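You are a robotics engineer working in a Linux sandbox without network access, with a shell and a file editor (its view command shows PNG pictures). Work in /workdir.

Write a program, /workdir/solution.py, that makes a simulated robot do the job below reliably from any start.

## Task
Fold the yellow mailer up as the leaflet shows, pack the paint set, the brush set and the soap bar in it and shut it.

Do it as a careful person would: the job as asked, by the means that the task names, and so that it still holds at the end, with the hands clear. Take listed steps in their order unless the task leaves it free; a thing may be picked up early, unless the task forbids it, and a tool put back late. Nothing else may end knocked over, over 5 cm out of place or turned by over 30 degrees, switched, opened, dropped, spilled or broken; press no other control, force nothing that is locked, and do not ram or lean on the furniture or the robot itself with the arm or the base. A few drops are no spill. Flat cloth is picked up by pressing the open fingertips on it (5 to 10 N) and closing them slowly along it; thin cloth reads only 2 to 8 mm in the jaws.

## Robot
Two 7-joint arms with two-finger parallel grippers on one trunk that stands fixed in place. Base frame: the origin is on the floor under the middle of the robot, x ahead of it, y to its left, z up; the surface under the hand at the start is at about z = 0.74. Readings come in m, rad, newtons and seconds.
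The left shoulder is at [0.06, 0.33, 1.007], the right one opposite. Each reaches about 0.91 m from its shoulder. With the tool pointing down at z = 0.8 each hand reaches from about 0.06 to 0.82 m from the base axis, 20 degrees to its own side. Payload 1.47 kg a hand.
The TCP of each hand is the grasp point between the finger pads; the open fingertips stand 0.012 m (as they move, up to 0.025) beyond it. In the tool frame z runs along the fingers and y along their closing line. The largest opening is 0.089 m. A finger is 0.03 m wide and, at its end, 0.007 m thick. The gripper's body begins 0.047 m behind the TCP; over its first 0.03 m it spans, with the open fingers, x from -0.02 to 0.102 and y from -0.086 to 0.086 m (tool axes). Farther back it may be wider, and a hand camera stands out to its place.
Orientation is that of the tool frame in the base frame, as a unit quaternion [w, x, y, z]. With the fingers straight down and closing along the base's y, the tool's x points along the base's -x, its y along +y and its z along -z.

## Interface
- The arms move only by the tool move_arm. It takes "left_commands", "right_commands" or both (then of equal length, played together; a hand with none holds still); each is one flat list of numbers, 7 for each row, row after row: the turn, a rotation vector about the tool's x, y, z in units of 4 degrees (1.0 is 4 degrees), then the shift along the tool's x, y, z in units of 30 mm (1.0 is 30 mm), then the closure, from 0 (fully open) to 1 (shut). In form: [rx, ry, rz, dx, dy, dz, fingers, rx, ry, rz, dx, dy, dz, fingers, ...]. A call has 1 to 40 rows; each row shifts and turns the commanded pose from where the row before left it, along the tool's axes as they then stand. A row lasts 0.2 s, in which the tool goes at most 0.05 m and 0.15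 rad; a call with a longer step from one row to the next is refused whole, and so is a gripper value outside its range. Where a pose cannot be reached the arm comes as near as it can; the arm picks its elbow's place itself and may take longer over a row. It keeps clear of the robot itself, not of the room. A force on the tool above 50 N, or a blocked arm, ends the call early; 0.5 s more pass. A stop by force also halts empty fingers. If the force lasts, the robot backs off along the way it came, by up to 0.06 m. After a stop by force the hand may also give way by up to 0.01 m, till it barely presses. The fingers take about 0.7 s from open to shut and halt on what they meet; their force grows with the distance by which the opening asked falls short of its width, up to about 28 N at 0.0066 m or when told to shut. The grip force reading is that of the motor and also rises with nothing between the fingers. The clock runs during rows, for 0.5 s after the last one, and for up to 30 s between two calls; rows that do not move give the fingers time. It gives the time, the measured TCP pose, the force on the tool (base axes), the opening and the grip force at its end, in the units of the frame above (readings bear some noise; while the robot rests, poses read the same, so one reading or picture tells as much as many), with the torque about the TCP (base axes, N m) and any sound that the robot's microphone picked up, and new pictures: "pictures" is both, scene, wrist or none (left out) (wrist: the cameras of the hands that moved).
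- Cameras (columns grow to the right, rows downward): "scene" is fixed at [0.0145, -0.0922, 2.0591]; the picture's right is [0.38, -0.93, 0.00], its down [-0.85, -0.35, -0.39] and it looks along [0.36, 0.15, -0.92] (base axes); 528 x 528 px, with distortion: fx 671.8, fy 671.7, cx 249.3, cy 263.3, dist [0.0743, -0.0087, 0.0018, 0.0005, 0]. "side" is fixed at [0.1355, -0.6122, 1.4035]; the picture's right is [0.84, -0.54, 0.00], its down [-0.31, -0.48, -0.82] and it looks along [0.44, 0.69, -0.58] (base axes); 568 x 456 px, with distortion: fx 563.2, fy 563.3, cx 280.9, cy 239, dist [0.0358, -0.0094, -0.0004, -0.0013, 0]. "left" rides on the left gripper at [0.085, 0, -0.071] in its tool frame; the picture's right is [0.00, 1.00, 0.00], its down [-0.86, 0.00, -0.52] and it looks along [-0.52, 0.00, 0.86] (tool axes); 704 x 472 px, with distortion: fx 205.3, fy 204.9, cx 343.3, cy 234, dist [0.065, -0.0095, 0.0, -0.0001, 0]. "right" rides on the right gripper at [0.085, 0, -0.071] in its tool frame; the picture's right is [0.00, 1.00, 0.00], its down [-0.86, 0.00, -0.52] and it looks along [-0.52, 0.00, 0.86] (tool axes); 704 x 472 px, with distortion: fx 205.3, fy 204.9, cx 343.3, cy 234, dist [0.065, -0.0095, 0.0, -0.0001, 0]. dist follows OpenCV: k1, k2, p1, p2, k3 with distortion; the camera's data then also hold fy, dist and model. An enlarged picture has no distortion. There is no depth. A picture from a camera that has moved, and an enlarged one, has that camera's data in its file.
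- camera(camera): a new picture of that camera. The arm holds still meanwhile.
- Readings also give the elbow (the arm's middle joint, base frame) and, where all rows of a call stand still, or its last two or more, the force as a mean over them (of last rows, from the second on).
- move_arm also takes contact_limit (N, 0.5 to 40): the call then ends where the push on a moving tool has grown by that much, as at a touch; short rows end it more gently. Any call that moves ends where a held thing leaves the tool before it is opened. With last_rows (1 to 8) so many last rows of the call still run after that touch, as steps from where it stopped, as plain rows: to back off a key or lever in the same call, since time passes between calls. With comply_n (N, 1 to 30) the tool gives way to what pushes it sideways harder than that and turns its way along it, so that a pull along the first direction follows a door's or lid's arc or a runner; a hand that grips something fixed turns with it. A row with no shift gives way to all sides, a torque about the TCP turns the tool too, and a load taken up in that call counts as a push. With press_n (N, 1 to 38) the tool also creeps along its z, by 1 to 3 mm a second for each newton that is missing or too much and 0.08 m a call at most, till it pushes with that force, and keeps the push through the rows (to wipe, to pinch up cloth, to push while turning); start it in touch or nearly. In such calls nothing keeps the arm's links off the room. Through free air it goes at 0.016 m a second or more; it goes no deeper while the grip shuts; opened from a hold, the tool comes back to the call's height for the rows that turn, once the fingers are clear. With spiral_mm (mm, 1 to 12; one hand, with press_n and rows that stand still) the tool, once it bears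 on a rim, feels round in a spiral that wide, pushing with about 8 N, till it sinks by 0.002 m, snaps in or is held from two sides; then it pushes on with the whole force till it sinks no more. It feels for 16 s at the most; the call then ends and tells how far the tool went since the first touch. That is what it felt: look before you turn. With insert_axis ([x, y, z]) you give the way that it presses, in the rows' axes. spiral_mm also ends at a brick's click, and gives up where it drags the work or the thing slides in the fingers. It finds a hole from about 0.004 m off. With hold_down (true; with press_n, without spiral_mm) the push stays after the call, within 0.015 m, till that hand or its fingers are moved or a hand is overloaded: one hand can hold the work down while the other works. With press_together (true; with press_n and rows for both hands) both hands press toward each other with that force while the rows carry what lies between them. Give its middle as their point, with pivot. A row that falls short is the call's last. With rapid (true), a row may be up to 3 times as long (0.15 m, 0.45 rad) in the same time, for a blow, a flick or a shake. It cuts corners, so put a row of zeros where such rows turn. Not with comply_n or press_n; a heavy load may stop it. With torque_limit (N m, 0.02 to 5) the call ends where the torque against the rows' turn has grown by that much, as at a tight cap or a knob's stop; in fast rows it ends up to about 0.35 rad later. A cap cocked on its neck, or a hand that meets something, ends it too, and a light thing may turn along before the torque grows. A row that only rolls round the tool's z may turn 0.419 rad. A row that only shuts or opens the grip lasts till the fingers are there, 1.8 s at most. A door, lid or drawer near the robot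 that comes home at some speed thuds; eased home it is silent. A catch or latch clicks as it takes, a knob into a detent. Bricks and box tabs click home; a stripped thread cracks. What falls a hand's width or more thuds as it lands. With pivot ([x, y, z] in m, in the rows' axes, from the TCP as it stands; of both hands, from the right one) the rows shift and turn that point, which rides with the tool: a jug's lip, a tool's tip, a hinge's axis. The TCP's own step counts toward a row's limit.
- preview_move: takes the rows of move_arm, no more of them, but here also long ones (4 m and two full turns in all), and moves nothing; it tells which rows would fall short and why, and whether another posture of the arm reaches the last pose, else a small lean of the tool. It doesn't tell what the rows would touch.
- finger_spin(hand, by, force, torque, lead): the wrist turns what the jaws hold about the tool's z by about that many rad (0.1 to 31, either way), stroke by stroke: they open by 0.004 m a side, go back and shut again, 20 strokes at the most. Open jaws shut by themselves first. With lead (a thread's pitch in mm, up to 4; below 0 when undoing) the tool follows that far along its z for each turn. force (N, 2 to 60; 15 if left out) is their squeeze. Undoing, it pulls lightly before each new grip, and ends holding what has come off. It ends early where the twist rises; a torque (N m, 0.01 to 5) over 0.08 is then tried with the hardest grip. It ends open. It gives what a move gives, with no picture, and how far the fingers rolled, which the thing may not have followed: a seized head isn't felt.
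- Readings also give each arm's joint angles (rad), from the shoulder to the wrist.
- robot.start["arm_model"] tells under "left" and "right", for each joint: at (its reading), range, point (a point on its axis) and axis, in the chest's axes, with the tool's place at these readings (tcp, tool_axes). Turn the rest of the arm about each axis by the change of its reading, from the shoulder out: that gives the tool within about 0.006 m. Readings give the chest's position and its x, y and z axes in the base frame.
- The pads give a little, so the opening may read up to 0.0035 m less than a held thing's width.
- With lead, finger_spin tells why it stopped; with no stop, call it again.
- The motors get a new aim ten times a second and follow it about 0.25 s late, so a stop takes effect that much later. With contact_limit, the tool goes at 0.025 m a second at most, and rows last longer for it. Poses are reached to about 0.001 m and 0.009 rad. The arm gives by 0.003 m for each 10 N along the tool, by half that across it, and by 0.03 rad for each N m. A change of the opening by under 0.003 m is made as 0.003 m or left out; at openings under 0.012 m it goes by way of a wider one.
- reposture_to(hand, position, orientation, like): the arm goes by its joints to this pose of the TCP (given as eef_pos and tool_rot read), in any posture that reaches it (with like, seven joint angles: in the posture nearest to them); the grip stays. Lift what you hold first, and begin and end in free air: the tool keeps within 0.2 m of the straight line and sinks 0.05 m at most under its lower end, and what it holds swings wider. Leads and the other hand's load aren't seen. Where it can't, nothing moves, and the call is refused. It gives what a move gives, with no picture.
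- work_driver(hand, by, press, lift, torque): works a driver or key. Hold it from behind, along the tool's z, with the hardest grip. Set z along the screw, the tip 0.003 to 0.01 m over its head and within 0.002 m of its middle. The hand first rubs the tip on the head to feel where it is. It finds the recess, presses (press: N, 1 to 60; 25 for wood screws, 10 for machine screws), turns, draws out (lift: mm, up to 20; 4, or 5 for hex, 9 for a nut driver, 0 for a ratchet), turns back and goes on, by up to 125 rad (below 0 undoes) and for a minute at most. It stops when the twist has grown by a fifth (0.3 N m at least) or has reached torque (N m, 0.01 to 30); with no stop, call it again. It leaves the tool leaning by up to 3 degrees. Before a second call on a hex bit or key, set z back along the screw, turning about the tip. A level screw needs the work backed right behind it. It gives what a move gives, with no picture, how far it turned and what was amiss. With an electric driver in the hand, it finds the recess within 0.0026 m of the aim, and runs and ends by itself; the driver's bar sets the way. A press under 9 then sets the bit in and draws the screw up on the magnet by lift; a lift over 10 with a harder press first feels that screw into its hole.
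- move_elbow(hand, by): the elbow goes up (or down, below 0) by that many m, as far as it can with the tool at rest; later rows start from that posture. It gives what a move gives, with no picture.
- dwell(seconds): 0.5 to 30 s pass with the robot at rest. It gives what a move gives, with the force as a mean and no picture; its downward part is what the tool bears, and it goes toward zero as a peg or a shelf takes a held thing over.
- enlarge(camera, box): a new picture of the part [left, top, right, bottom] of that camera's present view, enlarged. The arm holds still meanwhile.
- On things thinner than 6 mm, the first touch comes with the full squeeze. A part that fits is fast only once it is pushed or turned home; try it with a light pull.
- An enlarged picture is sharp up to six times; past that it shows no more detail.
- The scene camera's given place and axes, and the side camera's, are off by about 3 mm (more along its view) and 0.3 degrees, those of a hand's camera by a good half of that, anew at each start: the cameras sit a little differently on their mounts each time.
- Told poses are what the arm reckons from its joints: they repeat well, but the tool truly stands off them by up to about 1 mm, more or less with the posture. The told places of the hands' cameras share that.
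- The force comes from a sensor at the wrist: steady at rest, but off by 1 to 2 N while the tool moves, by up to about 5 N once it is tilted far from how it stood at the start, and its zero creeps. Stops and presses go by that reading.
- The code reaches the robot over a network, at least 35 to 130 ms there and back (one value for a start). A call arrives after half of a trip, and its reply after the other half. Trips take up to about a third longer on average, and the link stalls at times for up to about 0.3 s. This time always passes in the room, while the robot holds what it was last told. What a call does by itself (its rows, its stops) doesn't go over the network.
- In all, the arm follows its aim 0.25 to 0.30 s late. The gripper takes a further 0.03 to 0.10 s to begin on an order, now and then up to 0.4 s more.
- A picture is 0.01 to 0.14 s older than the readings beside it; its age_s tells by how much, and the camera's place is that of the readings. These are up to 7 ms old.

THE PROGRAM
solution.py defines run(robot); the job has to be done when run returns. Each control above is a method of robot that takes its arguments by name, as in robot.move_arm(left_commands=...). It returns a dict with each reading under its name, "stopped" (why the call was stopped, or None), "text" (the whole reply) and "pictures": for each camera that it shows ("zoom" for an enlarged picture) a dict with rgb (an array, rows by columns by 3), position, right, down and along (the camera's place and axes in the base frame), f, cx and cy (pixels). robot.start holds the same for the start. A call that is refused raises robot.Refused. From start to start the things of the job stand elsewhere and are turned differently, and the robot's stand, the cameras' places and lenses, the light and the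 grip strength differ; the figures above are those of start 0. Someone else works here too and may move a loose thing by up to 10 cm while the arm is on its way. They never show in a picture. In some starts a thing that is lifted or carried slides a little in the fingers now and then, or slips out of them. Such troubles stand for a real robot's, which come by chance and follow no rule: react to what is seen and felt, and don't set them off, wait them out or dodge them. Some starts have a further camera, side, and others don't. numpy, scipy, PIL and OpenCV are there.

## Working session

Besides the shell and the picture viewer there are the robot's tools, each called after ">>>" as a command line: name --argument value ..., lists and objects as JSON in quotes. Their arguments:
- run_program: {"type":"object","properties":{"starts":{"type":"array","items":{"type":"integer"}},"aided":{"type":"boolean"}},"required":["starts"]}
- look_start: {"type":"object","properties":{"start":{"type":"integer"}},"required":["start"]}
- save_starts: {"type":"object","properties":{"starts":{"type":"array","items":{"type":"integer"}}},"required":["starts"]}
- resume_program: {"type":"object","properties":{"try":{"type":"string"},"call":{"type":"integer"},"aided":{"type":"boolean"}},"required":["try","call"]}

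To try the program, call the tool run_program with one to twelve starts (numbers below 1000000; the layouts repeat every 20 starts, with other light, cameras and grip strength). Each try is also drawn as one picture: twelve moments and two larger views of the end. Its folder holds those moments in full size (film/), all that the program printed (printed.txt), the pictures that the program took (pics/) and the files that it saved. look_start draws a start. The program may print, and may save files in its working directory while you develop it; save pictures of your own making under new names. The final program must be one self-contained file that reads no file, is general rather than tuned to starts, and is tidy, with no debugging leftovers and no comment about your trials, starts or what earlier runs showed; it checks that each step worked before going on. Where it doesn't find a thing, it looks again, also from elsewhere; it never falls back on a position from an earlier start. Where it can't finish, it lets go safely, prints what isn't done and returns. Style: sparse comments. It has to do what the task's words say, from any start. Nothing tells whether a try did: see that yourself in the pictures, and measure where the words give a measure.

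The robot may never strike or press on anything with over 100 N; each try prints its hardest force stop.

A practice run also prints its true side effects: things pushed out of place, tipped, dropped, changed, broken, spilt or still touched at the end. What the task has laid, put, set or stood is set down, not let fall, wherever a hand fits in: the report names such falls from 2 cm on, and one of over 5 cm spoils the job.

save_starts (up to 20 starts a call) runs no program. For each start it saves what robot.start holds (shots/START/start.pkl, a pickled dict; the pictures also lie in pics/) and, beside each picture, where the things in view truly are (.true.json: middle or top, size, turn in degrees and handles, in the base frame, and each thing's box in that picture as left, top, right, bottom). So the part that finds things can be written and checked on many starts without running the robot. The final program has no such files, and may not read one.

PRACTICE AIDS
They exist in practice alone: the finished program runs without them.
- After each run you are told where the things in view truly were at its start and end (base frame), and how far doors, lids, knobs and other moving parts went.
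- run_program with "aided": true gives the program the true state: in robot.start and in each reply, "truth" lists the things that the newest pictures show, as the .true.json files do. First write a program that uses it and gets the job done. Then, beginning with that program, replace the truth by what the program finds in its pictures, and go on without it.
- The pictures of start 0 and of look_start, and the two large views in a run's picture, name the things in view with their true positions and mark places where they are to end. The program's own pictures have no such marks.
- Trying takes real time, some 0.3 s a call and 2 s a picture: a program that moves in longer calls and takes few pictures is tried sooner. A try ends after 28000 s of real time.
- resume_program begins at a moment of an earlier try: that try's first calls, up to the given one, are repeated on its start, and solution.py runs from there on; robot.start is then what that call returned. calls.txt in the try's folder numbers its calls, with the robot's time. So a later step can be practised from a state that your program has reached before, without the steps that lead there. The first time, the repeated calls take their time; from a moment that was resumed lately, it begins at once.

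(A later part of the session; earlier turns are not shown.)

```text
truly, at the end (base frame, m): yellow mailer middle [0.526, 0.001, 0.741], turned -90.0 degrees; paint set middle [0.525, 0.018, 0.752], turned 0.0 degrees; yellow mailer inside top [0.53, 0.001, 0.743], turned -90.0 degrees; brush set middle [0.513, -0.001, 0.769], turned -90.0 degrees; soap bar middle [0.517, -0.045, 0.752], turned 178.0 degrees; yellow mailer left wall top middle [0.526, 0.091, 0.804], turned to 92.9 degrees (shut 90.0, open 0.0); yellow mailer right wall top middle [0.526, -0.089, 0.804], turned to 92.7 degrees (shut 90.0, open 0.0); yellow mailer left front ear middle [0.491, 0.091, 0.772], turned to 89.5 degrees (shut 90.0, open 0.0); yellow mailer right front ear middle [0.491, -0.089, 0.772], turned to 89.5 degrees (shut 90.0, open 0.0); yellow mailer left outer wall middle [0.526, 0.095, 0.773], turned to 89.6 degrees (shut 90.0, open 0.0); yellow mailer right outer wall middle [0.526, -0.092, 0.773], turned to 89.6 degrees (shut 90.0, open 0.0); yellow mailer left lid wing middle [0.526, 0.084, 0.779], turned to 89.0 degrees (shut 90.0, open 0.0); yellow mailer left inner wall middle [0.526, 0.088, 0.773], turned to 86.5 degrees (shut 90.0, open 0.0); yellow mailer right lid wing middle [0.526, -0.081, 0.779], turned to 89.0 degrees (shut 90.0, open 0.0); yellow mailer right inner wall middle [0.526, -0.085, 0.773], turned to 86.6 degrees (shut 90.0, open 0.0); yellow mailer left back ear middle [0.559, 0.091, 0.771], turned to 89.6 degrees (shut 90.0, open 0.0)
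truly, parts that move: yellow mailer right lid wing turns from 90 (shut) to 0 (open) degrees: 0 at the start, -0.6 to 93.8 on the way, 89 at the end; yellow mailer right back ear turns from 90 (shut) to 0 (open) degrees: 0 at the start, -1.4 to 151.9 on the way, 89.6 at the end; yellow mailer lid turns from 90 (shut) to 0 (open) degrees: -0 at the start, -1.5 to 91.1 on the way, 91.1 at the end; yellow mailer back wall turns from 90 (shut) to 0 (open) degrees: -0 at the start, -0.5 to 135.5 on the way, 91 at the end; yellow mailer right outer wall turns from 90 (shut) to 0 (open) degrees: 0 at the start, 0 to 92.7 on the way, 89.6 at the end; yellow mailer left inner wall turns from 90 (shut) to 0 (open) degrees: 0 at the start, 0 to 109.4 on the way, 86.5 at the end; yellow mailer right wall top turns from 90 (shut) to 0 (open) degrees: 0 at the start, 0 to 97.9 on the way, 92.7 at the end; yellow mailer tuck flap turns from 90 (shut) to 0 (open) degrees: -0 at the start, -0 to 104.5 on the way, 88.5 at the end
== done 442 mishaps ['#243 stopped in row 35 (left hand): the held thing left', '#262 stopped in row 28 (left hand): the held thing left', '#306 stopped in row 7 (left hand): the held thing left ', '#358 stopped in row 10 (right hand): the held thing lef']

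start 20: the program ran to its end; ended at 1162 s after 531 calls; force stops 0; side effects: none; picture: runs/059_start20/film.png
truly, at the start (base frame, m): yellow mailer middle [0.45, 0.025, 0.741], turned -92.0 degrees; paint set middle [0.398, 0.343, 0.749], turned -175.0 degrees; yellow mailer inside top [0.454, 0.025, 0.743], turned -92.0 degrees; brush set middle [0.649, -0.24, 0.748], turned -14.0 degrees; soap bar middle [0.6, 0.2, 0.749], turned 167.0 degrees; yellow mailer right front ear middle [0.354, -0.09, 0.741], turned to -0.0 degrees (shut 90.0, open 0.0); yellow mailer right outer wall middle [0.446, -0.1, 0.741], turned to 0.0 degrees (shut 90.0, open 0.0); yellow mailer right wall top middle [0.445, -0.135, 0.741], turned to 0.0 degrees (shut 90.0, open 0.0); yellow mailer right inner wall middle [0.444, -0.169, 0.741], turned to 0.0 degrees (shut 90.0, open 0.0); yellow mailer left inner wall middle [0.455, 0.219, 0.741], turned to 0.0 degrees (shut 90.0, open 0.0); yellow mailer front wall middle [0.357, 0.028, 0.741], turned to 0.0 degrees (shut 90.0, open 0.0); yellow mailer left wall top middle [0.454, 0.185, 0.741], turned to 0.0 degrees (shut 90.0, open 0.0); yellow mailer left front ear middle [0.361, 0.145, 0.741], turned to -0.0 degrees (shut 90.0, open 0.0); yellow mailer right back ear middle [0.538, -0.095, 0.741], turned to 0.0 degrees (shut 90.0, open 0.0); yellow mailer left outer wall middle [0.453, 0.15, 0.741], turned to 0.0 degrees (shut 90.0, open 0.0); yellow mailer back wall middle [0.543, 0.022, 0.741], turned to -0.0 degrees (shut 90.0, open 0.0)
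truly, at the end (base frame, m): yellow mailer middle [0.503, 0.092, 0.741], turned -99.0 degrees; paint set middle [0.52, 0.505, 0.749], turned -180.0 degrees; yellow mailer inside top [0.507, 0.091, 0.743], turned -99.0 degrees; brush set middle [0.517, -0.409, 0.748], turned -180.0 degrees; soap bar middle [0.52, 0.41, 0.749], turned -180.0 degrees; yellow mailer left front ear middle [0.475, 0.199, 0.777], turned to 65.6 degrees (shut 90.0, open 0.0); yellow mailer left inner wall middle [0.534, 0.284, 0.742], turned to 0.6 degrees (shut 90.0, open 0.0); yellow mailer left wall top middle [0.529, 0.25, 0.742], turned to 0.5 degrees (shut 90.0, open 0.0); yellow mailer left lid wing middle [0.613, 0.181, 0.861], turned to -0.9 degrees (shut 90.0, open 0.0); yellow mailer left outer wall middle [0.523, 0.215, 0.742], turned to 0.0 degrees (shut 90.0, open 0.0); yellow mailer left back ear middle [0.564, 0.184, 0.777], turned to 66.5 degrees (shut 90.0, open 0.0); yellow mailer front wall middle [0.434, 0.103, 0.772], turned to 75.1 degrees (shut 90.0, open 0.0); yellow mailer tuck flap middle [0.619, 0.073, 0.945], turned to -0.0 degrees (shut 90.0, open 0.0); yellow mailer lid middle [0.596, 0.077, 0.86], turned to -0.4 degrees (shut 90.0, open 0.0); yellow mailer right inner wall middle [0.478, -0.063, 0.79], turned to 59.0 degrees (shut 90.0, open 0.0); yellow mailer right wall top middle [0.478, -0.064, 0.757], turned to 24.7 degrees (shut 90.0, open 0.0)
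truly, parts that move: yellow mailer right front ear turns from 90 (shut) to 0 (open) degrees: -0 at the start, -0.1 to 149.6 on the way, 81.9 at the end; yellow mailer right outer wall turns from 90 (shut) to 0 (open) degrees: 0 at the start, 0 to 92.9 on the way, 12.5 at the end; yellow mailer right wall top turns from 90 (shut) to 0 (open) degrees: 0 at the start, -0.3 to 97.8 on the way, 24.7 at the end; yellow mailer right inner wall turns from 90 (shut) to 0 (open) degrees: 0 at the start, 0 to 110.6 on the way, 59 at the end; yellow mailer left inner wall turns from 90 (shut) to 0 (open) degrees: 0 at the start, 0 to 1.2 on the way, 0.6 at the end; yellow mailer front wall turns from 90 (shut) to 0 (open) degrees: 0 at the start, 0 to 133.6 on the way, 75.1 at the end; yellow mailer left wall top turns from 90 (shut) to 0 (open) degrees: 0 at the start, 0 to 1.4 on the way, 0.5 at the end; yellow mailer left front ear turns from 90 (shut) to 0 (open) degrees: -0 at the start, -0.1 to 150 on the way, 65.6 at the end
Not done roll the right wall over and lock it 531

start 22: the program ran to its end; ended at 814 s after 364 calls; force stops 0; side effects: none; picture: runs/059_start22/film.png
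truly, at the start (base frame, m): yellow mailer middle [0.526, 0.121, 0.741], turned -83.0 degrees; paint set middle [0.699, 0.333, 0.749], turned 50.0 degrees; yellow mailer inside top [0.53, 0.122, 0.743], turned -83.0 degrees; brush set middle [0.651, -0.304, 0.748], turned 147.0 degrees; soap bar middle [0.726, 0.465, 0.749], turned -40.0 degrees; yellow mailer left inner wall middle [0.504, 0.314, 0.741], turned to 0.0 degrees (shut 90.0, open 0.0); yellow mailer left wall top middle [0.508, 0.28, 0.741], turned to 0.0 degrees (shut 90.0, open 0.0); yellow mailer left front ear middle [0.422, 0.227, 0.741], turned to -0.0 degrees (shut 90.0, open 0.0); yellow mailer left outer wall middle [0.512, 0.245, 0.741], turned to 0.0 degrees (shut 90.0, open 0.0); yellow mailer right front ear middle [0.448, -0.006, 0.741], turned to -0.0 degrees (shut 90.0, open 0.0); yellow mailer left back ear middle [0.604, 0.248, 0.741], turned to 0.0 degrees (shut 90.0, open 0.0); yellow mailer front wall middle [0.434, 0.111, 0.741], turned to 0.0 degrees (shut 90.0, open 0.0); yellow mailer right inner wall middle [0.548, -0.072, 0.741], turned to 0.0 degrees (shut 90.0, open 0.0); yellow mailer right wall top middle [0.544, -0.038, 0.741], turned to 0.0 degrees (shut 90.0, open 0.0); yellow mailer right outer wall middle [0.54, -0.003, 0.741], turned to 0.0 degrees (shut 90.0, open 0.0); yellow mailer back wall middle [0.619, 0.132, 0.741], turned to -0.0 degrees (shut 90.0, open 0.0)
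truly, at the end (base frame, m): yellow mailer middle [0.528, 0.0, 0.741], turned -91.0 degrees; paint set middle [0.528, 0.019, 0.752], turned -180.0 degrees; yellow mailer inside top [0.532, 0.0, 0.743], turned -91.0 degrees; brush set middle [0.516, -0.002, 0.769], turned 90.0 degrees; soap bar middle [0.52, -0.046, 0.752], turned 178.0 degrees; yellow mailer right wall top middle [0.527, -0.09, 0.804], turned to 91.8 degrees (shut 90.0, open 0.0); yellow mailer left wall top middle [0.529, 0.09, 0.804], turned to 93.0 degrees (shut 90.0, open 0.0); yellow mailer right front ear middle [0.492, -0.089, 0.772], turned to 89.5 degrees (shut 90.0, open 0.0); yellow mailer left front ear middle [0.495, 0.091, 0.772], turned to 89.5 degrees (shut 90.0, open 0.0); yellow mailer right outer wall middle [0.527, -0.093, 0.773], turned to 89.6 degrees (shut 90.0, open 0.0); yellow mailer left outer wall middle [0.529, 0.094, 0.773], turned to 89.6 degrees (shut 90.0, open 0.0); yellow mailer right lid wing middle [0.527, -0.082, 0.779], turned to 89.0 degrees (shut 90.0, open 0.0); yellow mailer right inner wall middle [0.527, -0.086, 0.773], turned to 87.5 degrees (shut 90.0, open 0.0); yellow mailer left lid wing middle [0.529, 0.083, 0.779], turned to 89.0 degrees (shut 90.0, open 0.0); yellow mailer left inner wall middle [0.529, 0.087, 0.773], turned to 86.3 degrees (shut 90.0, open 0.0); yellow mailer right back ear middle [0.56, -0.09, 0.771], turned to 89.6 degrees (shut 90.0, open 0.0)
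truly, parts that move: yellow mailer left inner wall turns from 90 (shut) to 0 (open) degrees: 0 at the start, 0 to 109.2 on the way, 86.3 at the end; yellow mailer left wall top turns from 90 (shut) to 0 (open) degrees: 0 at the start, -0.1 to 98.4 on the way, 93 at the end; yellow mailer left front ear turns from 90 (shut) to 0 (open) degrees: -0 at the start, -0.2 to 149.3 on the way, 89.5 at the end; yellow mailer left outer wall turns from 90 (shut) to 0 (open) degrees: 0 at the start, 0 to 90.4 on the way, 89.6 at the end; yellow mailer right front ear turns from 90 (shut) to 0 (open) degrees: -0 at the start, -0.2 to 149.9 on the way, 89.5 at the end; yellow mailer left back ear turns from 90 (shut) to 0 (open) degrees: 0 at the start, -1.6 to 151.8 on the way, 89.5 at the end; yellow mailer front wall turns from 90 (shut) to 0 (open) degrees: 0 at the start, 0 to 134.2 on the way, 89.3 at the end; yellow mailer right inner wall turns from 90 (shut) to 0 (open) degrees: 0 at the start, 0 to 109.3 on the way, 87.5 at the end
== done 364 mishaps []

start 26: the program ran to its end; ended at 895 s after 425 calls; force stops 0; side effects: none; picture: runs/059_start26/film.png
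truly, at the start (base frame, m): yellow mailer middle [0.494, -0.164, 0.741], turned 3.0 degrees; paint set middle [0.519, 0.212, 0.749], turned 34.0 degrees; yellow mailer inside top [0.494, -0.16, 0.743], turned 3.0 degrees; brush set middle [0.481, -0.538, 0.748], turned -145.0 degrees; soap bar middle [0.384, 0.183, 0.749], turned -144.0 degrees; yellow mailer left front ear middle [0.382, -0.262, 0.741], turned to -0.0 degrees (shut 90.0, open 0.0); yellow mailer left outer wall middle [0.369, -0.171, 0.741], turned to -0.0 degrees (shut 90.0, open 0.0); yellow mailer left wall top middle [0.334, -0.172, 0.741], turned to 0.0 degrees (shut 90.0, open 0.0); yellow mailer front wall middle [0.499, -0.257, 0.741], turned to 0.0 degrees (shut 90.0, open 0.0); yellow mailer left inner wall middle [0.3, -0.174, 0.741], turned to 0.0 degrees (shut 90.0, open 0.0); yellow mailer left back ear middle [0.372, -0.079, 0.741], turned to 0.0 degrees (shut 90.0, open 0.0); yellow mailer left lid wing middle [0.379, 0.016, 0.741], turned to 0.0 degrees (shut 90.0, open 0.0); yellow mailer back wall middle [0.489, -0.071, 0.741], turned to -0.0 degrees (shut 90.0, open 0.0); yellow mailer tuck flap middle [0.48, 0.108, 0.741], turned to -0.0 degrees (shut 90.0, open 0.0); yellow mailer lid middle [0.484, 0.02, 0.741], turned to -0.0 degrees (shut 90.0, open 0.0); yellow mailer right front ear middle [0.616, -0.249, 0.741], turned to -0.0 degrees (shut 90.0, open 0.0)
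truly, at the end (base frame, m): yellow mailer middle [0.524, 0.002, 0.741], turned -90.0 degrees; yellow mailer inside top [0.528, 0.002, 0.743], turned -90.0 degrees; brush set middle [0.511, 0.002, 0.769], turned 91.0 degrees; soap bar middle [0.514, -0.043, 0.752], turned -1.0 degrees; yellow mailer left wall top middle [0.524, 0.092, 0.804], turned to 93.0 degrees (shut 90.0, open 0.0); yellow mailer right wall top middle [0.525, -0.088, 0.804], turned to 92.8 degrees (shut 90.0, open 0.0); yellow mailer left front ear middle [0.49, 0.092, 0.772], turned to 89.5 degrees (shut 90.0, open 0.0); yellow mailer right front ear middle [0.49, -0.088, 0.772], turned to 89.5 degrees (shut 90.0, open 0.0); yellow mailer left outer wall middle [0.524, 0.095, 0.773], turned to 89.6 degrees (shut 90.0, open 0.0); yellow mailer right outer wall middle [0.525, -0.092, 0.773], turned to 89.6 degrees (shut 90.0, open 0.0); yellow mailer left lid wing middle [0.525, 0.084, 0.779], turned to 89.0 degrees (shut 90.0, open 0.0); yellow mailer left inner wall middle [0.524, 0.088, 0.773], turned to 86.3 degrees (shut 90.0, open 0.0); yellow mailer right lid wing middle [0.525, -0.081, 0.779], turned to 89.0 degrees (shut 90.0, open 0.0); yellow mailer right inner wall middle [0.525, -0.085, 0.773], turned to 86.6 degrees (shut 90.0, open 0.0); yellow mailer left back ear middle [0.558, 0.092, 0.771], turned to 89.6 degrees (shut 90.0, open 0.0); yellow mailer right back ear middle [0.558, -0.088, 0.771], turned to 89.6 degrees (shut 90.0, open 0.0)
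truly, parts that move: yellow mailer left front ear turns from 90 (shut) to 0 (open) degrees: -0 at the start, -0.1 to 148.1 on the way, 89.5 at the end; yellow mailer left outer wall turns from 90 (shut) to 0 (open) degrees: -0 at the start, -0 to 90.4 on the way, 89.6 at the end; yellow mailer left wall top turns from 90 (shut) to 0 (open) degrees: 0 at the start, -0.1 to 98.3 on the way, 93 at the end; yellow mailer front wall turns from 90 (shut) to 0 (open) degrees: 0 at the start, 0 to 134.2 on the way, 89.3 at the end; yellow mailer left inner wall turns from 90 (shut) to 0 (open) degrees: 0 at the start, 0 to 109.2 on the way, 86.3 at the end; yellow mailer left back ear turns from 90 (shut) to 0 (open) degrees: 0 at the start, -1.2 to 152.4 on the way, 89.6 at the end; yellow mailer left lid wing turns from 90 (shut) to 0 (open) degrees: 0 at the start, -1 to 94.1 on the way, 89 at the end; yellow mailer back wall turns from 90 (shut) to 0 (open) degrees: -0 at the start, -0.9 to 136.2 on the way, 91.1 at the end
== done 425 mishaps []

start 37: the program ran to its end; ended at 957 s after 448 calls; force stops 0; side effects: none; picture: runs/059_start37/film.png
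truly, at the start (base frame, m): yellow mailer middle [0.474, 0.013, 0.741], turned -60.0 degrees; paint set middle [0.462, 0.258, 0.749], turned 58.0 degrees; yellow mailer inside top [0.477, 0.015, 0.743], turned -60.0 degrees; brush set middle [0.459, -0.476, 0.748], turned -21.0 degrees; soap bar middle [0.602, 0.367, 0.749], turned 167.0 degrees; yellow mailer left wall top middle [0.394, 0.151, 0.741], turned to 0.0 degrees (shut 90.0, open 0.0); yellow mailer left outer wall middle [0.411, 0.121, 0.741], turned to 0.0 degrees (shut 90.0, open 0.0); yellow mailer left inner wall middle [0.376, 0.181, 0.741], turned to 0.0 degrees (shut 90.0, open 0.0); yellow mailer left back ear middle [0.494, 0.16, 0.741], turned to 0.0 degrees (shut 90.0, open 0.0); yellow mailer left front ear middle [0.336, 0.068, 0.741], turned to -0.0 degrees (shut 90.0, open 0.0); yellow mailer right front ear middle [0.453, -0.135, 0.741], turned to -0.0 degrees (shut 90.0, open 0.0); yellow mailer left lid wing middle [0.581, 0.197, 0.741], turned to 0.0 degrees (shut 90.0, open 0.0); yellow mailer back wall middle [0.554, 0.06, 0.741], turned to -0.0 degrees (shut 90.0, open 0.0); yellow mailer right wall top middle [0.554, -0.125, 0.741], turned to 0.0 degrees (shut 90.0, open 0.0); yellow mailer right outer wall middle [0.536, -0.095, 0.741], turned to 0.0 degrees (shut 90.0, open 0.0); yellow mailer right inner wall middle [0.571, -0.155, 0.741], turned to 0.0 degrees (shut 90.0, open 0.0)
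truly, at the end (base frame, m): yellow mailer middle [0.525, -0.001, 0.741], turned -90.0 degrees; paint set middle [0.525, 0.018, 0.752], turned -179.0 degrees; yellow mailer inside top [0.529, -0.001, 0.743], turned -90.0 degrees; brush set middle [0.512, -0.001, 0.769], turned -90.0 degrees; soap bar middle [0.517, -0.047, 0.752], turned -1.0 degrees; yellow mailer right wall top middle [0.525, -0.091, 0.804], turned to 92.1 degrees (shut 90.0, open 0.0); yellow mailer left wall top middle [0.524, 0.09, 0.804], turned to 94.9 degrees (shut 90.0, open 0.0); yellow mailer right front ear middle [0.491, -0.091, 0.772], turned to 89.5 degrees (shut 90.0, open 0.0); yellow mailer left front ear middle [0.49, 0.089, 0.772], turned to 89.5 degrees (shut 90.0, open 0.0); yellow mailer right outer wall middle [0.525, -0.094, 0.773], turned to 89.6 degrees (shut 90.0, open 0.0); yellow mailer left outer wall middle [0.524, 0.093, 0.773], turned to 89.6 degrees (shut 90.0, open 0.0); yellow mailer right lid wing middle [0.525, -0.083, 0.779], turned to 89.0 degrees (shut 90.0, open 0.0); yellow mailer right inner wall middle [0.525, -0.087, 0.773], turned to 87.2 degrees (shut 90.0, open 0.0); yellow mailer left lid wing middle [0.524, 0.082, 0.779], turned to 88.0 degrees (shut 90.0, open 0.0); yellow mailer left inner wall middle [0.524, 0.086, 0.773], turned to 85.5 degrees (shut 90.0, open 0.0); yellow mailer right back ear middle [0.559, -0.091, 0.771], turned to 89.6 degrees (shut 90.0, open 0.0)
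truly, parts that move: yellow mailer left wall top turns from 90 (shut) to 0 (open) degrees: 0 at the start, -0.1 to 98.4 on the way, 94.9 at the end; yellow mailer left outer wall turns from 90 (shut) to 0 (open) degrees: 0 at the start, 0 to 90.4 on the way, 89.6 at the end; yellow mailer left inner wall turns from 90 (shut) to 0 (open) degrees: 0 at the start, 0 to 108.8 on the way, 85.5 at the end; yellow mailer left back ear turns from 90 (shut) to 0 (open) degrees: 0 at the start, -1.2 to 152.1 on the way, 89.6 at the end; yellow mailer left front ear turns from 90 (shut) to 0 (open) degrees: -0 at the start, -0.4 to 150.9 on the way, 89.5 at the end; yellow mailer right front ear turns from 90 (shut) to 0 (open) degrees: -0 at the start, -0.4 to 150.1 on the way, 89.5 at the end; yellow mailer left lid wing turns from 90 (shut) to 0 (open) degrees: 0 at the start, -0.5 to 93.6 on the way, 88 at the end; yellow mailer back wall turns from 90 (shut) to 0 (open) degrees: -0 at the start, -0 to 136.1 on the way, 91.1 at the end
== done 448 mishaps ['#322 stopped in row 14 (left hand): the held thing left', '#341 stopped in row 17 (left hand): the held thing left']

start 39: the program ran to its end; ended at 840 s after 382 calls; force stops 0; side effects: none; picture: runs/059_start39/film.png
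truly, at the start (base frame, m): yellow mailer middle [0.563, 0.087, 0.741], turned -78.0 degrees; paint set middle [0.6, 0.406, 0.749], turned 152.0 degrees; yellow mailer inside top [0.567, 0.088, 0.743], turned -78.0 degrees; brush set middle [0.631, -0.227, 0.748], turned 127.0 degrees; soap bar middle [0.825, 0.364, 0.749], turned -159.0 degrees; yellow mailer right front ear middle [0.497, -0.046, 0.741], turned to -0.0 degrees (shut 90.0, open 0.0); yellow mailer right wall top middle [0.595, -0.069, 0.741], turned to 0.0 degrees (shut 90.0, open 0.0); yellow mailer right outer wall middle [0.588, -0.035, 0.741], turned to 0.0 degrees (shut 90.0, open 0.0); yellow mailer right inner wall middle [0.602, -0.103, 0.741], turned to 0.0 degrees (shut 90.0, open 0.0); yellow mailer left inner wall middle [0.524, 0.277, 0.741], turned to 0.0 degrees (shut 90.0, open 0.0); yellow mailer front wall middle [0.472, 0.068, 0.741], turned to 0.0 degrees (shut 90.0, open 0.0); yellow mailer left wall top middle [0.53, 0.244, 0.741], turned to 0.0 degrees (shut 90.0, open 0.0); yellow mailer left outer wall middle [0.538, 0.21, 0.741], turned to 0.0 degrees (shut 90.0, open 0.0); yellow mailer left back ear middle [0.629, 0.221, 0.741], turned to 0.0 degrees (shut 90.0, open 0.0); yellow mailer left front ear middle [0.449, 0.184, 0.741], turned to -0.0 degrees (shut 90.0, open 0.0); yellow mailer right back ear middle [0.676, -0.009, 0.741], turned to 0.0 degrees (shut 90.0, open 0.0)
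truly, at the end (base frame, m): yellow mailer middle [0.526, 0.001, 0.741], turned -89.0 degrees; paint set middle [0.527, 0.019, 0.752], turned 1.0 degrees; yellow mailer inside top [0.53, 0.001, 0.743], turned -89.0 degrees; brush set middle [0.514, -0.001, 0.769], turned 91.0 degrees; soap bar middle [0.52, -0.045, 0.752], turned 0.0 degrees; yellow mailer left wall top middle [0.525, 0.091, 0.804], turned to 93.8 degrees (shut 90.0, open 0.0); yellow mailer right wall top middle [0.527, -0.089, 0.804], turned to 90.8 degrees (shut 90.0, open 0.0); yellow mailer left front ear middle [0.491, 0.091, 0.772], turned to 89.5 degrees (shut 90.0, open 0.0); yellow mailer right front ear middle [0.492, -0.089, 0.772], turned to 89.5 degrees (shut 90.0, open 0.0); yellow mailer left outer wall middle [0.525, 0.095, 0.773], turned to 89.6 degrees (shut 90.0, open 0.0); yellow mailer right outer wall middle [0.527, -0.092, 0.773], turned to 89.6 degrees (shut 90.0, open 0.0); yellow mailer left lid wing middle [0.525, 0.084, 0.779], turned to 89.0 degrees (shut 90.0, open 0.0); yellow mailer left inner wall middle [0.525, 0.088, 0.773], turned to 85.6 degrees (shut 90.0, open 0.0); yellow mailer right lid wing middle [0.527, -0.081, 0.779], turned to 89.0 degrees (shut 90.0, open 0.0); yellow mailer right inner wall middle [0.527, -0.085, 0.773], turned to 88.5 degrees (shut 90.0, open 0.0); yellow mailer left back ear middle [0.558, 0.092, 0.771], turned to 89.6 degrees (shut 90.0, open 0.0)
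truly, parts that move: yellow mailer right front ear turns from 90 (shut) to 0 (open) degrees: -0 at the start, -0.2 to 148.3 on the way, 89.5 at the end; yellow mailer right wall top turns from 90 (shut) to 0 (open) degrees: 0 at the start, 0 to 98.1 on the way, 90.8 at the end; yellow mailer right outer wall turns from 90 (shut) to 0 (open) degrees: 0 at the start, 0 to 93 on the way, 89.6 at the end; yellow mailer right inner wall turns from 90 (shut) to 0 (open) degrees: 0 at the start, 0 to 108.8 on the way, 88.5 at the end; yellow mailer left inner wall turns from 90 (shut) to 0 (open) degrees: 0 at the start, 0 to 109 on the way, 85.6 at the end; yellow mailer front wall turns from 90 (shut) to 0 (open) degrees: 0 at the start, 0 to 134.2 on the way, 89.3 at the end; yellow mailer left wall top turns from 90 (shut) to 0 (open) degrees: 0 at the start, -0.1 to 98.3 on the way, 93.8 at the end; yellow mailer left outer wall turns from 90 (shut) to 0 (open) degrees: 0 at the start, 0 to 90.4 on the way, 89.6 at the end
== done 382 mishaps []

start 21: the program ran to its end; ended at 888 s after 423 calls; force stops 0; side effects: none; picture: runs/059_start21/film.png
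truly, at the start (base frame, m): yellow mailer middle [0.512, -0.016, 0.741], turned -117.0 degrees; paint set middle [0.595, 0.305, 0.749], turned 62.0 degrees; yellow mailer inside top [0.515, -0.018, 0.743], turned -117.0 degrees; brush set middle [0.532, -0.291, 0.748], turned -118.0 degrees; soap bar middle [0.406, 0.406, 0.749], turned 18.0 degrees; yellow mailer left front ear middle [0.482, 0.13, 0.741], turned to -0.0 degrees (shut 90.0, open 0.0); yellow mailer left inner wall middle [0.599, 0.158, 0.741], turned to 0.0 degrees (shut 90.0, open 0.0); yellow mailer left wall top middle [0.583, 0.127, 0.741], turned to 0.0 degrees (shut 90.0, open 0.0); yellow mailer right wall top middle [0.44, -0.159, 0.741], turned to 0.0 degrees (shut 90.0, open 0.0); yellow mailer right inner wall middle [0.424, -0.189, 0.741], turned to 0.0 degrees (shut 90.0, open 0.0); yellow mailer right outer wall middle [0.455, -0.128, 0.741], turned to 0.0 degrees (shut 90.0, open 0.0); yellow mailer left outer wall middle [0.568, 0.096, 0.741], turned to 0.0 degrees (shut 90.0, open 0.0); yellow mailer right front ear middle [0.377, -0.08, 0.741], turned to -0.0 degrees (shut 90.0, open 0.0); yellow mailer right back ear middle [0.541, -0.162, 0.741], turned to 0.0 degrees (shut 90.0, open 0.0); yellow mailer front wall middle [0.429, 0.026, 0.741], turned to 0.0 degrees (shut 90.0, open 0.0); yellow mailer back wall middle [0.595, -0.058, 0.741], turned to -0.0 degrees (shut 90.0, open 0.0)
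truly, at the end (base frame, m): yellow mailer middle [0.526, 0.002, 0.741], turned -90.0 degrees; paint set middle [0.528, 0.02, 0.752], turned -180.0 degrees; yellow mailer inside top [0.53, 0.002, 0.743], turned -90.0 degrees; brush set middle [0.513, -0.002, 0.769], turned 91.0 degrees; soap bar middle [0.516, -0.044, 0.752], turned 179.0 degrees; yellow mailer left wall top middle [0.525, 0.092, 0.804], turned to 93.1 degrees (shut 90.0, open 0.0); yellow mailer right wall top middle [0.526, -0.089, 0.804], turned to 93.1 degrees (shut 90.0, open 0.0); yellow mailer left front ear middle [0.491, 0.092, 0.772], turned to 89.5 degrees (shut 90.0, open 0.0); yellow mailer right front ear middle [0.492, -0.089, 0.772], turned to 89.5 degrees (shut 90.0, open 0.0); yellow mailer left outer wall middle [0.525, 0.095, 0.773], turned to 89.6 degrees (shut 90.0, open 0.0); yellow mailer right outer wall middle [0.526, -0.092, 0.773], turned to 89.6 degrees (shut 90.0, open 0.0); yellow mailer left lid wing middle [0.526, 0.084, 0.779], turned to 89.0 degrees (shut 90.0, open 0.0); yellow mailer left inner wall middle [0.525, 0.088, 0.773], turned to 86.2 degrees (shut 90.0, open 0.0); yellow mailer right lid wing middle [0.526, -0.081, 0.779], turned to 89.0 degrees (shut 90.0, open 0.0); yellow mailer right inner wall middle [0.526, -0.085, 0.773], turned to 86.2 degrees (shut 90.0, open 0.0); yellow mailer left back ear middle [0.559, 0.092, 0.771], turned to 89.6 degrees (shut 90.0, open 0.0)
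truly, parts that move: yellow mailer left front ear turns from 90 (shut) to 0 (open) degrees: -0 at the start, -0.6 to 151.4 on the way, 89.5 at the end; yellow mailer left inner wall turns from 90 (shut) to 0 (open) degrees: 0 at the start, 0 to 108.9 on the way, 86.2 at the end; yellow mailer left wall top turns from 90 (shut) to 0 (open) degrees: 0 at the start, -0.1 to 98.6 on the way, 93.1 at the end; yellow mailer right wall top turns from 90 (shut) to 0 (open) degrees: 0 at the start, -0.1 to 98.2 on the way, 93.1 at the end; yellow mailer right inner wall turns from 90 (shut) to 0 (open) degrees: 0 at the start, 0 to 109.2 on the way, 86.2 at the end; yellow mailer right outer wall turns from 90 (shut) to 0 (open) degrees: 0 at the start, 0 to 93 on the way, 89.6 at the end; yellow mailer left outer wall turns from 90 (shut) to 0 (open) degrees: 0 at the start, 0 to 90.4 on the way, 89.6 at the end; yellow mailer right front ear turns from 90 (shut) to 0 (open) degrees: -0 at the start, -0.6 to 149.1 on the way, 89.5 at the end
== done 423 mishaps []
```

```bash
cd /workdir; dev/log 059:25 | sed -n '/== 5/,$p' | cut -c1-230 | head -60; dev/log 059:20 | sed -n '/== 5/,$p' | cut -c1-230 | head -70
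```

```text
== 5 ('roll_side', ('right',)) #156 t361 28:19
  look #160 0.93 [520.3  -0.2  -0. ] err [ 0.3 -0.2 -0. ]  back:72 front:80 lbe:84 lfe:82 rbe:85 rfe:82
  look #173 0.88 [520.1  -0.8  -0. ] err [ 0.1  0.2 -0. ]  back:71 front:80 lbe:84 lfe:82 rbe:84 rfe:81
 #181 r q [-1.45  1.4   1.31  2.2  -0.68  0.83 -2.9 ]
   low #191 r [ -5.9 -82.5   8.6] g32.4 F[-0.5 -0.5  3. ]
   pinched #192 r [ -6.2 -89.7   9.6] g9.2 F[0.6 0.3 3. ]
   swept #193 r [ -6.3 -92.9   4.6] g13.6 F[0.6 1.3 0.2]
   swept #194 r [ -6.1 -92.4   4.7] g13.6 F[ 0.4  1.2 -0.4]
   swept #195 r [ -5.7 -91.8   4.9] g13.6 F[ 0.5  1.  -0.5]
   swept #196 r [ -6.  -90.7   5.1] g13.6 F[-1.   2.   1.2]
   low #197 r [ -5.5 -81.3   8.2] g32.9 F[ 0.3 -1.5  0.9]
   pinched #198 r [ -6.5 -87.4   9.1] g9.2 F[0.3 2.8 0.2]
   swept #199 r [ -6.4 -90.4   5.6] g14.5 F[0.1 2.4 1.5]
   swept #200 r [ -6.1 -90.4   5.3] g14.5 F[-0.5  1.8  0.5]
   swept #201 r [ -6.6 -89.4   4.9] g13.6 F[-1.   1.7  0.8]
   swept #202 r [ -5.9 -89.2   5.2] g13.6 F[0.1 2.1 1.1]
  look #208 0.98 [524.    0.6   0.8] err [-1.   0.6 -0.2]  front:81 lbe:84 lfe:80/84 rbe:86 rfe:83 ri:64/68 ro:51 rt:51/47
roll side: the right wall has sprung open
  MISHAP #208 l [519.6  94.8 111.4] g26.9 F[ 0.4 -0.1 -0.1] [ 0.4  0.3  0.1  2.  -0.   0.9  2.1] r [513.9 -85.   83.7] g31.5 F[0.  0.  0.3] [-0.6  0.7  1.2  2.  -0.8  1.1 -2.1]
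   truly front:81 lbe:84 lfe:80 rbe:86 rfe:83 ri:64 ro:51 rt:51 soap bar [522. 411.   9.] paint set [521. 506.   9.] brush set [ 522. -410.    8.]
 #218 reposture right [ 0.1 -0.3 -0.5  2.3  0.4  1.4  1.1]
  look #221 0.95 [524.8  -0.4   0.9] err [-0.2 -0.4 -0.1]  lbe:84 lfe:80/84 rfe:83 ri:64 ro:51 rt:51/46
  look #225 0.92 [524.5   0.2   1. ] err [-0.5  0.2  0. ]  back:80 front:81 lbe:84 lfe:80/84 rfe:83 ri:64
   low #243 r [ -0.6 -71.7  30.8] g60.7 F[-1.5  4.6 27.4]
 #244 t545 r [524.7 -79.6  29.2] e[ 4.   9.7 16.5] a1.6 F[-0.8  7.2 24.7] g59.6 
   pinched #244 r [ -1.3 -79.8  29.2] g59.6 F[-0.8  7.2 24.7]
   low #245 r [ -1.7 -81.3  23.6] g63.7 F[-1.8 -4.3 19.1]
   pinched #246 r [ -2.1 -85.7  23. ] g65.1 F[ 1.1  2.2 14.1]
  look #252 0.30 [524.5   0.2   1. ] err [ 0.5 19.2  0. ] tilt 11 back:78 front:78/83 lbe:66/84 lfe:65/84 rbe:86 rfe:86 ri:118/66 ro:76/51 rt:-9/46
roll side: the mailer isn't seen as it should be
  MISHAP #252 l [522.2  94.6 103.2] g27.6 F[ 0.3 -0.1  0. ] [ 0.5  0.3 -0.   2.   0.   0.9  2.1] r [519.9 -87.   86.9] g58.9 F[ 0.1  0.2 -0.5] [-0.5  0.6  1.1  2.  -0.7  1.  -2.2]
   truly back:78 front:78 lbe:66 lfe:65 rbe:86 rfe:86 ri:118 ro:75 rt:-9 soap bar [522. 411.   9.] paint set [521. 506.   9.] brush set [ 522. -410.    8.]
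 #262 reposture right [ 0.1 -0.3 -0.5  2.3  0.4  1.4  1.1]
  look #265 0.90 [525.2   3.7   2.9] err [ 0.2 -1.3 -0.1]  lbe:66/84 lfe:65/84 rfe:82 ri:70/66 ro:51 rt:8/45
  look #269 0.84 [524.8   4.3   2.9] err [-0.2 -0.7 -0.1]  back:73 front:78 lbe:66/84 lfe:65/84 rbe:85 rfe:82
 #280 t607 l [517.5  49.1  90.5] e[ -7.8 -47.   19.5] a8.3 F[ 0.1 -0.3  0.3] g43.7 stopped in row 3 (right hand): the held thing left the tool; the commanded pose is now the measured one
   low #288 r [ -3.6 -80.5  25.1] g55.9 F[-5.6 -6.9 25.5]
 #289 t621 r [525.3 -76.4  25.3] e[ 1.9  8.9 13.3] a0.8 F[-0.2  7.2 17.5] g55.7 
   pinched #289 r [ -3.5 -80.7  25.3] g55.7 F[-0.2  7.2 17.5]
   low #290 r [ -4.4 -83.3  23.7] g57.3 F[ -7.1 -10.4  25.2]
 #291 t626 r [524.7 -78.2  24.6] e[ 1.2  7.2 12.6] a0.7 F[-2.3  3.8 19.2] g55.9 
   pinched #291 r [ -4.3 -82.4  24.6] g55.9 F[-2.3  3.8 19.2]
  look #297 0.36 [524.8   4.3   2.9] err [  1.8 -11.7  -0.1] tilt 10 lbe:66/84 lfe:66/84 lo:3 rbe:84 rfe:77/83 ri:65 ro:56/48 rt:18/45
roll side: the mailer isn't seen as it should be
  MISHAP #297 l [519.6  99.1 102.2] g27.6 F[ 0.  -0.2  0.3] [ 0.6  0.3 -0.1  2.   0.   0.9  2.1] r [523.1 -82.3  86. ] g53.6 F[-0.1  0.2 -0.1] [-0.5  0.7  1.1  1.9 -0.7  1.  -2.2]
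   truly lbe:66 lfe:66 lo:3 rbe:84 rfe:77 ri:65 ro:56 rt:18 soap bar [522. 411.   9.] paint set [521. 506.   9.] brush set [ 522. -410.    8.]
 #307 reposture right [ 0.1 -0.3 -0.5  2.3  0.4  1.4  1.1]
  look #310 0.93 [516.6  28.9   0.3] err [ 0.6 -0.1  0.3]  lbe:66/84 lfe:66/84 rfe:77/83 ri:62/21 ro:51 rt:13/20
  look #314 0.95 [516.4  29.3   0.3] err [0.4 0.3 0.3]  back:71 front:72 lbe:66/84 lfe:66/84 rbe:84 rfe:77/83
   low #332 r [ -4.3 -74.3  27.4] g39.1 F[-4.2  0.8 30.9]
   pinched #333 r [ -4.2 -85.4  26.5] g39.1 F[-5.5 -3.1 29.5]
   low #334 r [ -4.2 -76.2  26.2] g39.1 F[-5.2 -4.4 31. ]
   pinched #335 r [ -3.9 -85.9  25.1] g39.1 F[-4.9 -3.3 28.5]
 #337 t716 r [510.7 -57.4  82.9] e[-0.1  0.3 -0.4] a0.1 F[-0.1  0.4  0.8] g33.1 stopped in row 3 (right hand): the held thing left the tool; the commanded pose is now the measured one
  look #342 0.86 [513.   52.9  -0.9] err [0.  0.9 0.1]  lbe:67/84 lfe:66/84 rbe:79/85 rfe:80/83 ri:69/66 ro:25/50 rt:16/45
roll side: the right wall has sprung open
  MISHAP #342 l [515.  123.6 105.2] g28.1 F[ 0.  -0.1  0.3] [ 0.7  0.2 -0.3  2.1  0.1  0.9  1.9] r [510.6 -57.3  83. ] g31.5 F[0.1 0.5 0.7] [-0.6  1.1  1.5  1.9 -1.1  1.3 -1.9]
   truly lbe:67 lfe:66 rbe:79 rfe:80 ri:69 ro:25 rt:16 soap bar [522. 411.   9.] paint set [521. 506.   9.] brush set [ 522. -410.    8.]
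 #352 reposture right [ 0.1 -0.3 -0.5  2.3  0.4  1.4  1.1]
  look #355 0.93 [513.1  50.6  -0.4] err [ 0.1 -0.4 -0.4]  front:77 lbe:67/84 lfe:66/85 ri:60/19 rt:10/18
== 5 ('roll_side', ('right',)) #166 t366 27:45
  look #170 0.90 [521.1   0.6  -0.1] err [ 1.1 -0.4 -0.1]  back:72 front:80 lbe:84 lfe:83 rbe:83 rfe:82
  look #183 0.87 [520.4   0.4  -0.1] err [ 1.4 -0.6 -0.1]  back:71 front:80 lbe:84 lfe:83 rbe:82 rfe:82
 #191 r q [-1.45  1.4   1.31  2.2  -0.69  0.82 -2.9 ]
   low #201 r [ -6.3 -81.9   8.4] g32.3 F[0.2 2.5 0.2]
   pinched #202 r [ -6.  -89.3   9.7] g9.6 F[1.1 2.4 1.9]
   swept #203 r [ -6.  -91.6   5.2] g14.4 F[1.1 2.7 0.8]
   swept #204 r [ -6.2 -91.6   5.2] g14.4 F[1.1 2.6 0.5]
   swept #205 r [ -6.2 -91.3   5.1] g14.4 F[-0.1  2.5  1.3]
   swept #206 r [ -6.3 -91.    5. ] g14.4 F[ 0.3  2.1 -0.6]
   low #207 r [ -5.3 -81.9   8.2] g33.3 F[ 0.9 -2.5  1.6]
   pinched #208 r [ -6.2 -87.4   9.1] g9.1 F[-0.3  2.6 -0.4]
   swept #209 r [ -6.1 -90.9   4.8] g14.4 F[ 0.3  1.5 -0.6]
   swept #210 r [ -6.3 -90.5   4.7] g14.1 F[-0.6  1.5  0.1]
   swept #211 r [ -5.9 -90.4   5. ] g14.1 F[ 0.3  1.  -0.5]
   swept #212 r [ -6.2 -89.4   4.8] g14.1 F[-0.2  0.6 -0.1]
  look #218 0.97 [523.9   1.5   0.2] err [-0.1  0.5  0.2]  front:80 lbe:84 lfe:80/84 rbe:84 rfe:83 ri:64/68 ro:51 rt:51/46
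roll side: the right wall has sprung open
  MISHAP #218 l [519.9  95.5 111.1] g27.2 F[-0.2 -0.3 -0.5] [ 0.4  0.3  0.1  2.  -0.   0.9  2.1] r [513.7 -83.7  83.5] g32.0 F[ 0.1 -0.2 -0.1] [-0.6  0.7  1.3  2.  -0.8  1.1 -2.1]
   truly front:80 lbe:84 lfe:80 rbe:84 rfe:83 ri:64 ro:51 rt:51 soap bar [520. 410.   9.] paint set [520. 505.   9.] brush set [ 517. -409.    8.]
 #228 reposture right [ 0.1 -0.3 -0.5  2.3  0.4  1.4  1.1]
  look #231 0.94 [524.2  -0.5   0.5] err [ 0.2 -1.5  0.5]  lbe:84/87 lfe:80/85 rfe:83 ri:64/68 ro:51 rt:51/47
  look #235 0.87 [524.7   0.8   0.5] err [ 0.7 -0.2  0.5]  back:80 front:80 lbe:84/88 lfe:80/85 rfe:83 ri:64/68
 #252 t540 r [522.4 -70.7  43.6] e[ 2.7  6.9 13.3] a1.7 F[-0.9  5.2 18.2] g60.0 
   low #253 r [ -2.8 -78.7  21.1] g63.2 F[ 1.8  1.  11.2]
   pinched #254 r [ -5.7 -88.5  15.3] g58.4 F[-2.6 -0.3  6.3]
   low #255 r [ -4.9 -80.4  14.9] g59.2 F[-0.6 -0.9  5.7]
   pinched #256 r [ -5.  -88.7  15. ] g58.4 F[-2.7 -1.   6.6]
  look #262 0.45 [524.7   0.8   0.5] err [ 1.7  0.8 -0.5] tilt 15 front:78/82 lbe:66/88 lfe:65/85 lo:3 rbe:79/84 rfe:82 ri:104/68 ro:54 rt:9/47
roll side: the mailer isn't seen as it should be
  MISHAP #262 l [523.9  95.8 101.8] g27.5 F[-0.3 -0.3 -1.1] [ 0.5  0.3 -0.   2.   0.   0.9  2. ] r [519.  -86.5  86.4] g58.4 F[-0.1 -0.2 -0.2] [-0.5  0.6  1.1  2.  -0.7  1.  -2.2]
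   truly front:78 lbe:66 lfe:65 lo:3 rbe:79 rfe:82 ri:104 ro:54 rt:9 soap bar [520. 410.   9.] paint set [520. 505.   9.] brush set [ 517. -409.    8.]
 #272 reposture right [ 0.1 -0.3 -0.5  2.3  0.4  1.4  1.1]
  look #275 0.91 [522.9  17.7   0.9] err [ 0.9 -1.3 -0.1]  lbe:67/87 lfe:65/85 rfe:82 ri:66 ro:50 rt:19/46
  look #279 0.87 [523.1  18.6   0.9] err [ 1.1 -0.4 -0.1]  back:76 front:78 lbe:67/87 lfe:65/85 rfe:82 ri:66
   low #298 r [ -2.8 -81.4  20. ] g56.0 F[-2.  -6.5 16.1]
   pinched #299 r [ -3.8 -86.   17.5] g56.0 F[0.2 0.7 9.5]
 #300 t618 r [518.4 -63.6   8.3] e[ 0.1 -0.2  0.4] a0.2 F[ 0.2 -0.5  1. ] g34.4 stopped in row 5 (right hand): the held thing left the tool; the commanded pose is now the measured one
   low #301 r [ -5.8 -82.1   8.5] g33.3 F[ 0.1 -0.8  1.1]
   pinched #302 r [ -6.3 -90.    9.3] g4.5 F[-0.3 -0.4  1.1]
   swept #303 r [ -6.1 -93.3   4.8] g14.4 F[ 0.3 -0.2  0.2]
   swept #304 r [ -6.3 -92.5   5.1] g14.4 F[ 0.1 -0.2 -0.1]
   swept #305 r [ -6.2 -91.5   4.9] g14.4 F[0.  0.  0.4]
   swept #306 r [ -5.8 -91.5   4.8] g14.4 F[-0.1 -0.1  0.4]
  look #312 0.34 [523.1  18.6   0.9] err [  6.1 -70.4  -3.1]  back:73/77 front:72/80 lbe:67/87 rbe:72/84 rfe:69/84 ri:62/68 ro:13/47 rt:30/46
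roll side: the mailer isn't seen as it should be
  MISHAP #312 l [521.4 113.3 101.2] g28.0 F[-0.7 -0.3 -0.9] [ 0.6  0.3 -0.2  2.   0.1  0.9  2. ] r [518.2 -67.9  83.4] g32.3 F[0.4 0.1 0. ] [-0.4  0.7  1.1  1.9 -0.7  1.  -2.2]
   truly back:73 front:72 lbe:67 rbe:72 rfe:69 ri:62 ro:13 rt:30 soap bar [520. 410.   9.] paint set [520. 505.   9.] brush set [ 517. -409.    8.]
 #322 reposture right [ 0.1 -0.3 -0.6  2.3  0.4  1.4  1.1]
  look #325 0.88 [517.9  87.5   3.9] err [ 0.9 -1.5 -0.1]  back:73 front:72 lbe:67/86 lfe:66/84 ri:62/-1
  look #329 0.72 [517.9  88.3   3.6] err [ 0.9 -0.7 -0.4]  back:73 front:72 lbe:67/86 lfe:66/84 rbe:72/84 rfe:69/84
   low #346 r [ -5.7 -82.6   8.2] g32.0 F[ 0.1 -0.4  0. ]
   pinched #347 r [ -5.9 -90.    9.6] g2.9 F[0.8 0.9 1.8]
   swept #348 r [ -5.7 -93.2   4.8] g12.8 F[ 0.1 -0.6  1.3]
   swept #349 r [ -5.7 -91.6   4.9] g12.5 F[ 0.5 -0.6  1. ]
   swept #350 r [ -6.4 -92.    5. ] g12.5 F[ 0.1 -0.3  1. ]
   swept #351 r [ -5.8 -91.1   5.1] g12.5 F[0.1 0.  0.5]
   low #352 r [ -6.3 -80.6   7.6] g31.7 F[ 0.1 -0.5  0.1]
   pinched #353 r [ -6.3 -87.9   9.6] g2.9 F[0.1 0.  0. ]
   swept #354 r [ -5.9 -90.6   5.3] g12.8 F[ 0.4 -0.2  1.5]
   swept #355 r [ -5.8 -90.8   5.4] g12.8 F[ 0.2 -0.9  1.3]
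   swept #356 r [ -6.6 -90.1   5.3] g12.8 F[ 0.5 -0.3  0.5]
   swept #357 r [ -5.5 -90.2   5.4] g12.8 F[ 0.3 -0.2  1.3]
  look #363 0.80 [513.4  90.    1.8] err [-0.6  0.  -0.2]  back:75 lbe:67/86 lfe:66/84 rbe:66/84 rfe:82 ri:58/66 ro:13/49 rt:24/45
roll side: the right wall has sprung open
  MISHAP #363 l [511.7 183.3 108.2] g28.5 F[-0.3 -0.2 -1.5] [ 0.6  0.1 -0.3  2.2  0.1  0.8  1.9] r [516.9   3.7  83.4] g32.0 F[ 0.2 -0.4 -0.3] [-0.2  0.8  1.1  1.8 -0.8  1.1 -2.1]
   truly back:75 lbe:67 lfe:66 rbe:66 rfe:82 ri:58 ro:13 rt:24 soap bar [520. 410.   9.] paint set [520. 505.   9.] brush set [ 517. -409.    8.]
 #373 reposture right [ 0.1 -0.3 -0.5  2.3  0.4  1.4  1.1]
  look #376 0.88 [513.4  88.7   2. ] err [-0.6 -1.3  0. ]  back:75 front:73 lbe:67/86 lfe:66/84 ri:58/-1
  look #380 0.81 [514.   89.5   1.9] err [-0.  -0.5 -0.1]  back:75 front:73 lbe:67/85 lfe:66/84 rfe:82
```

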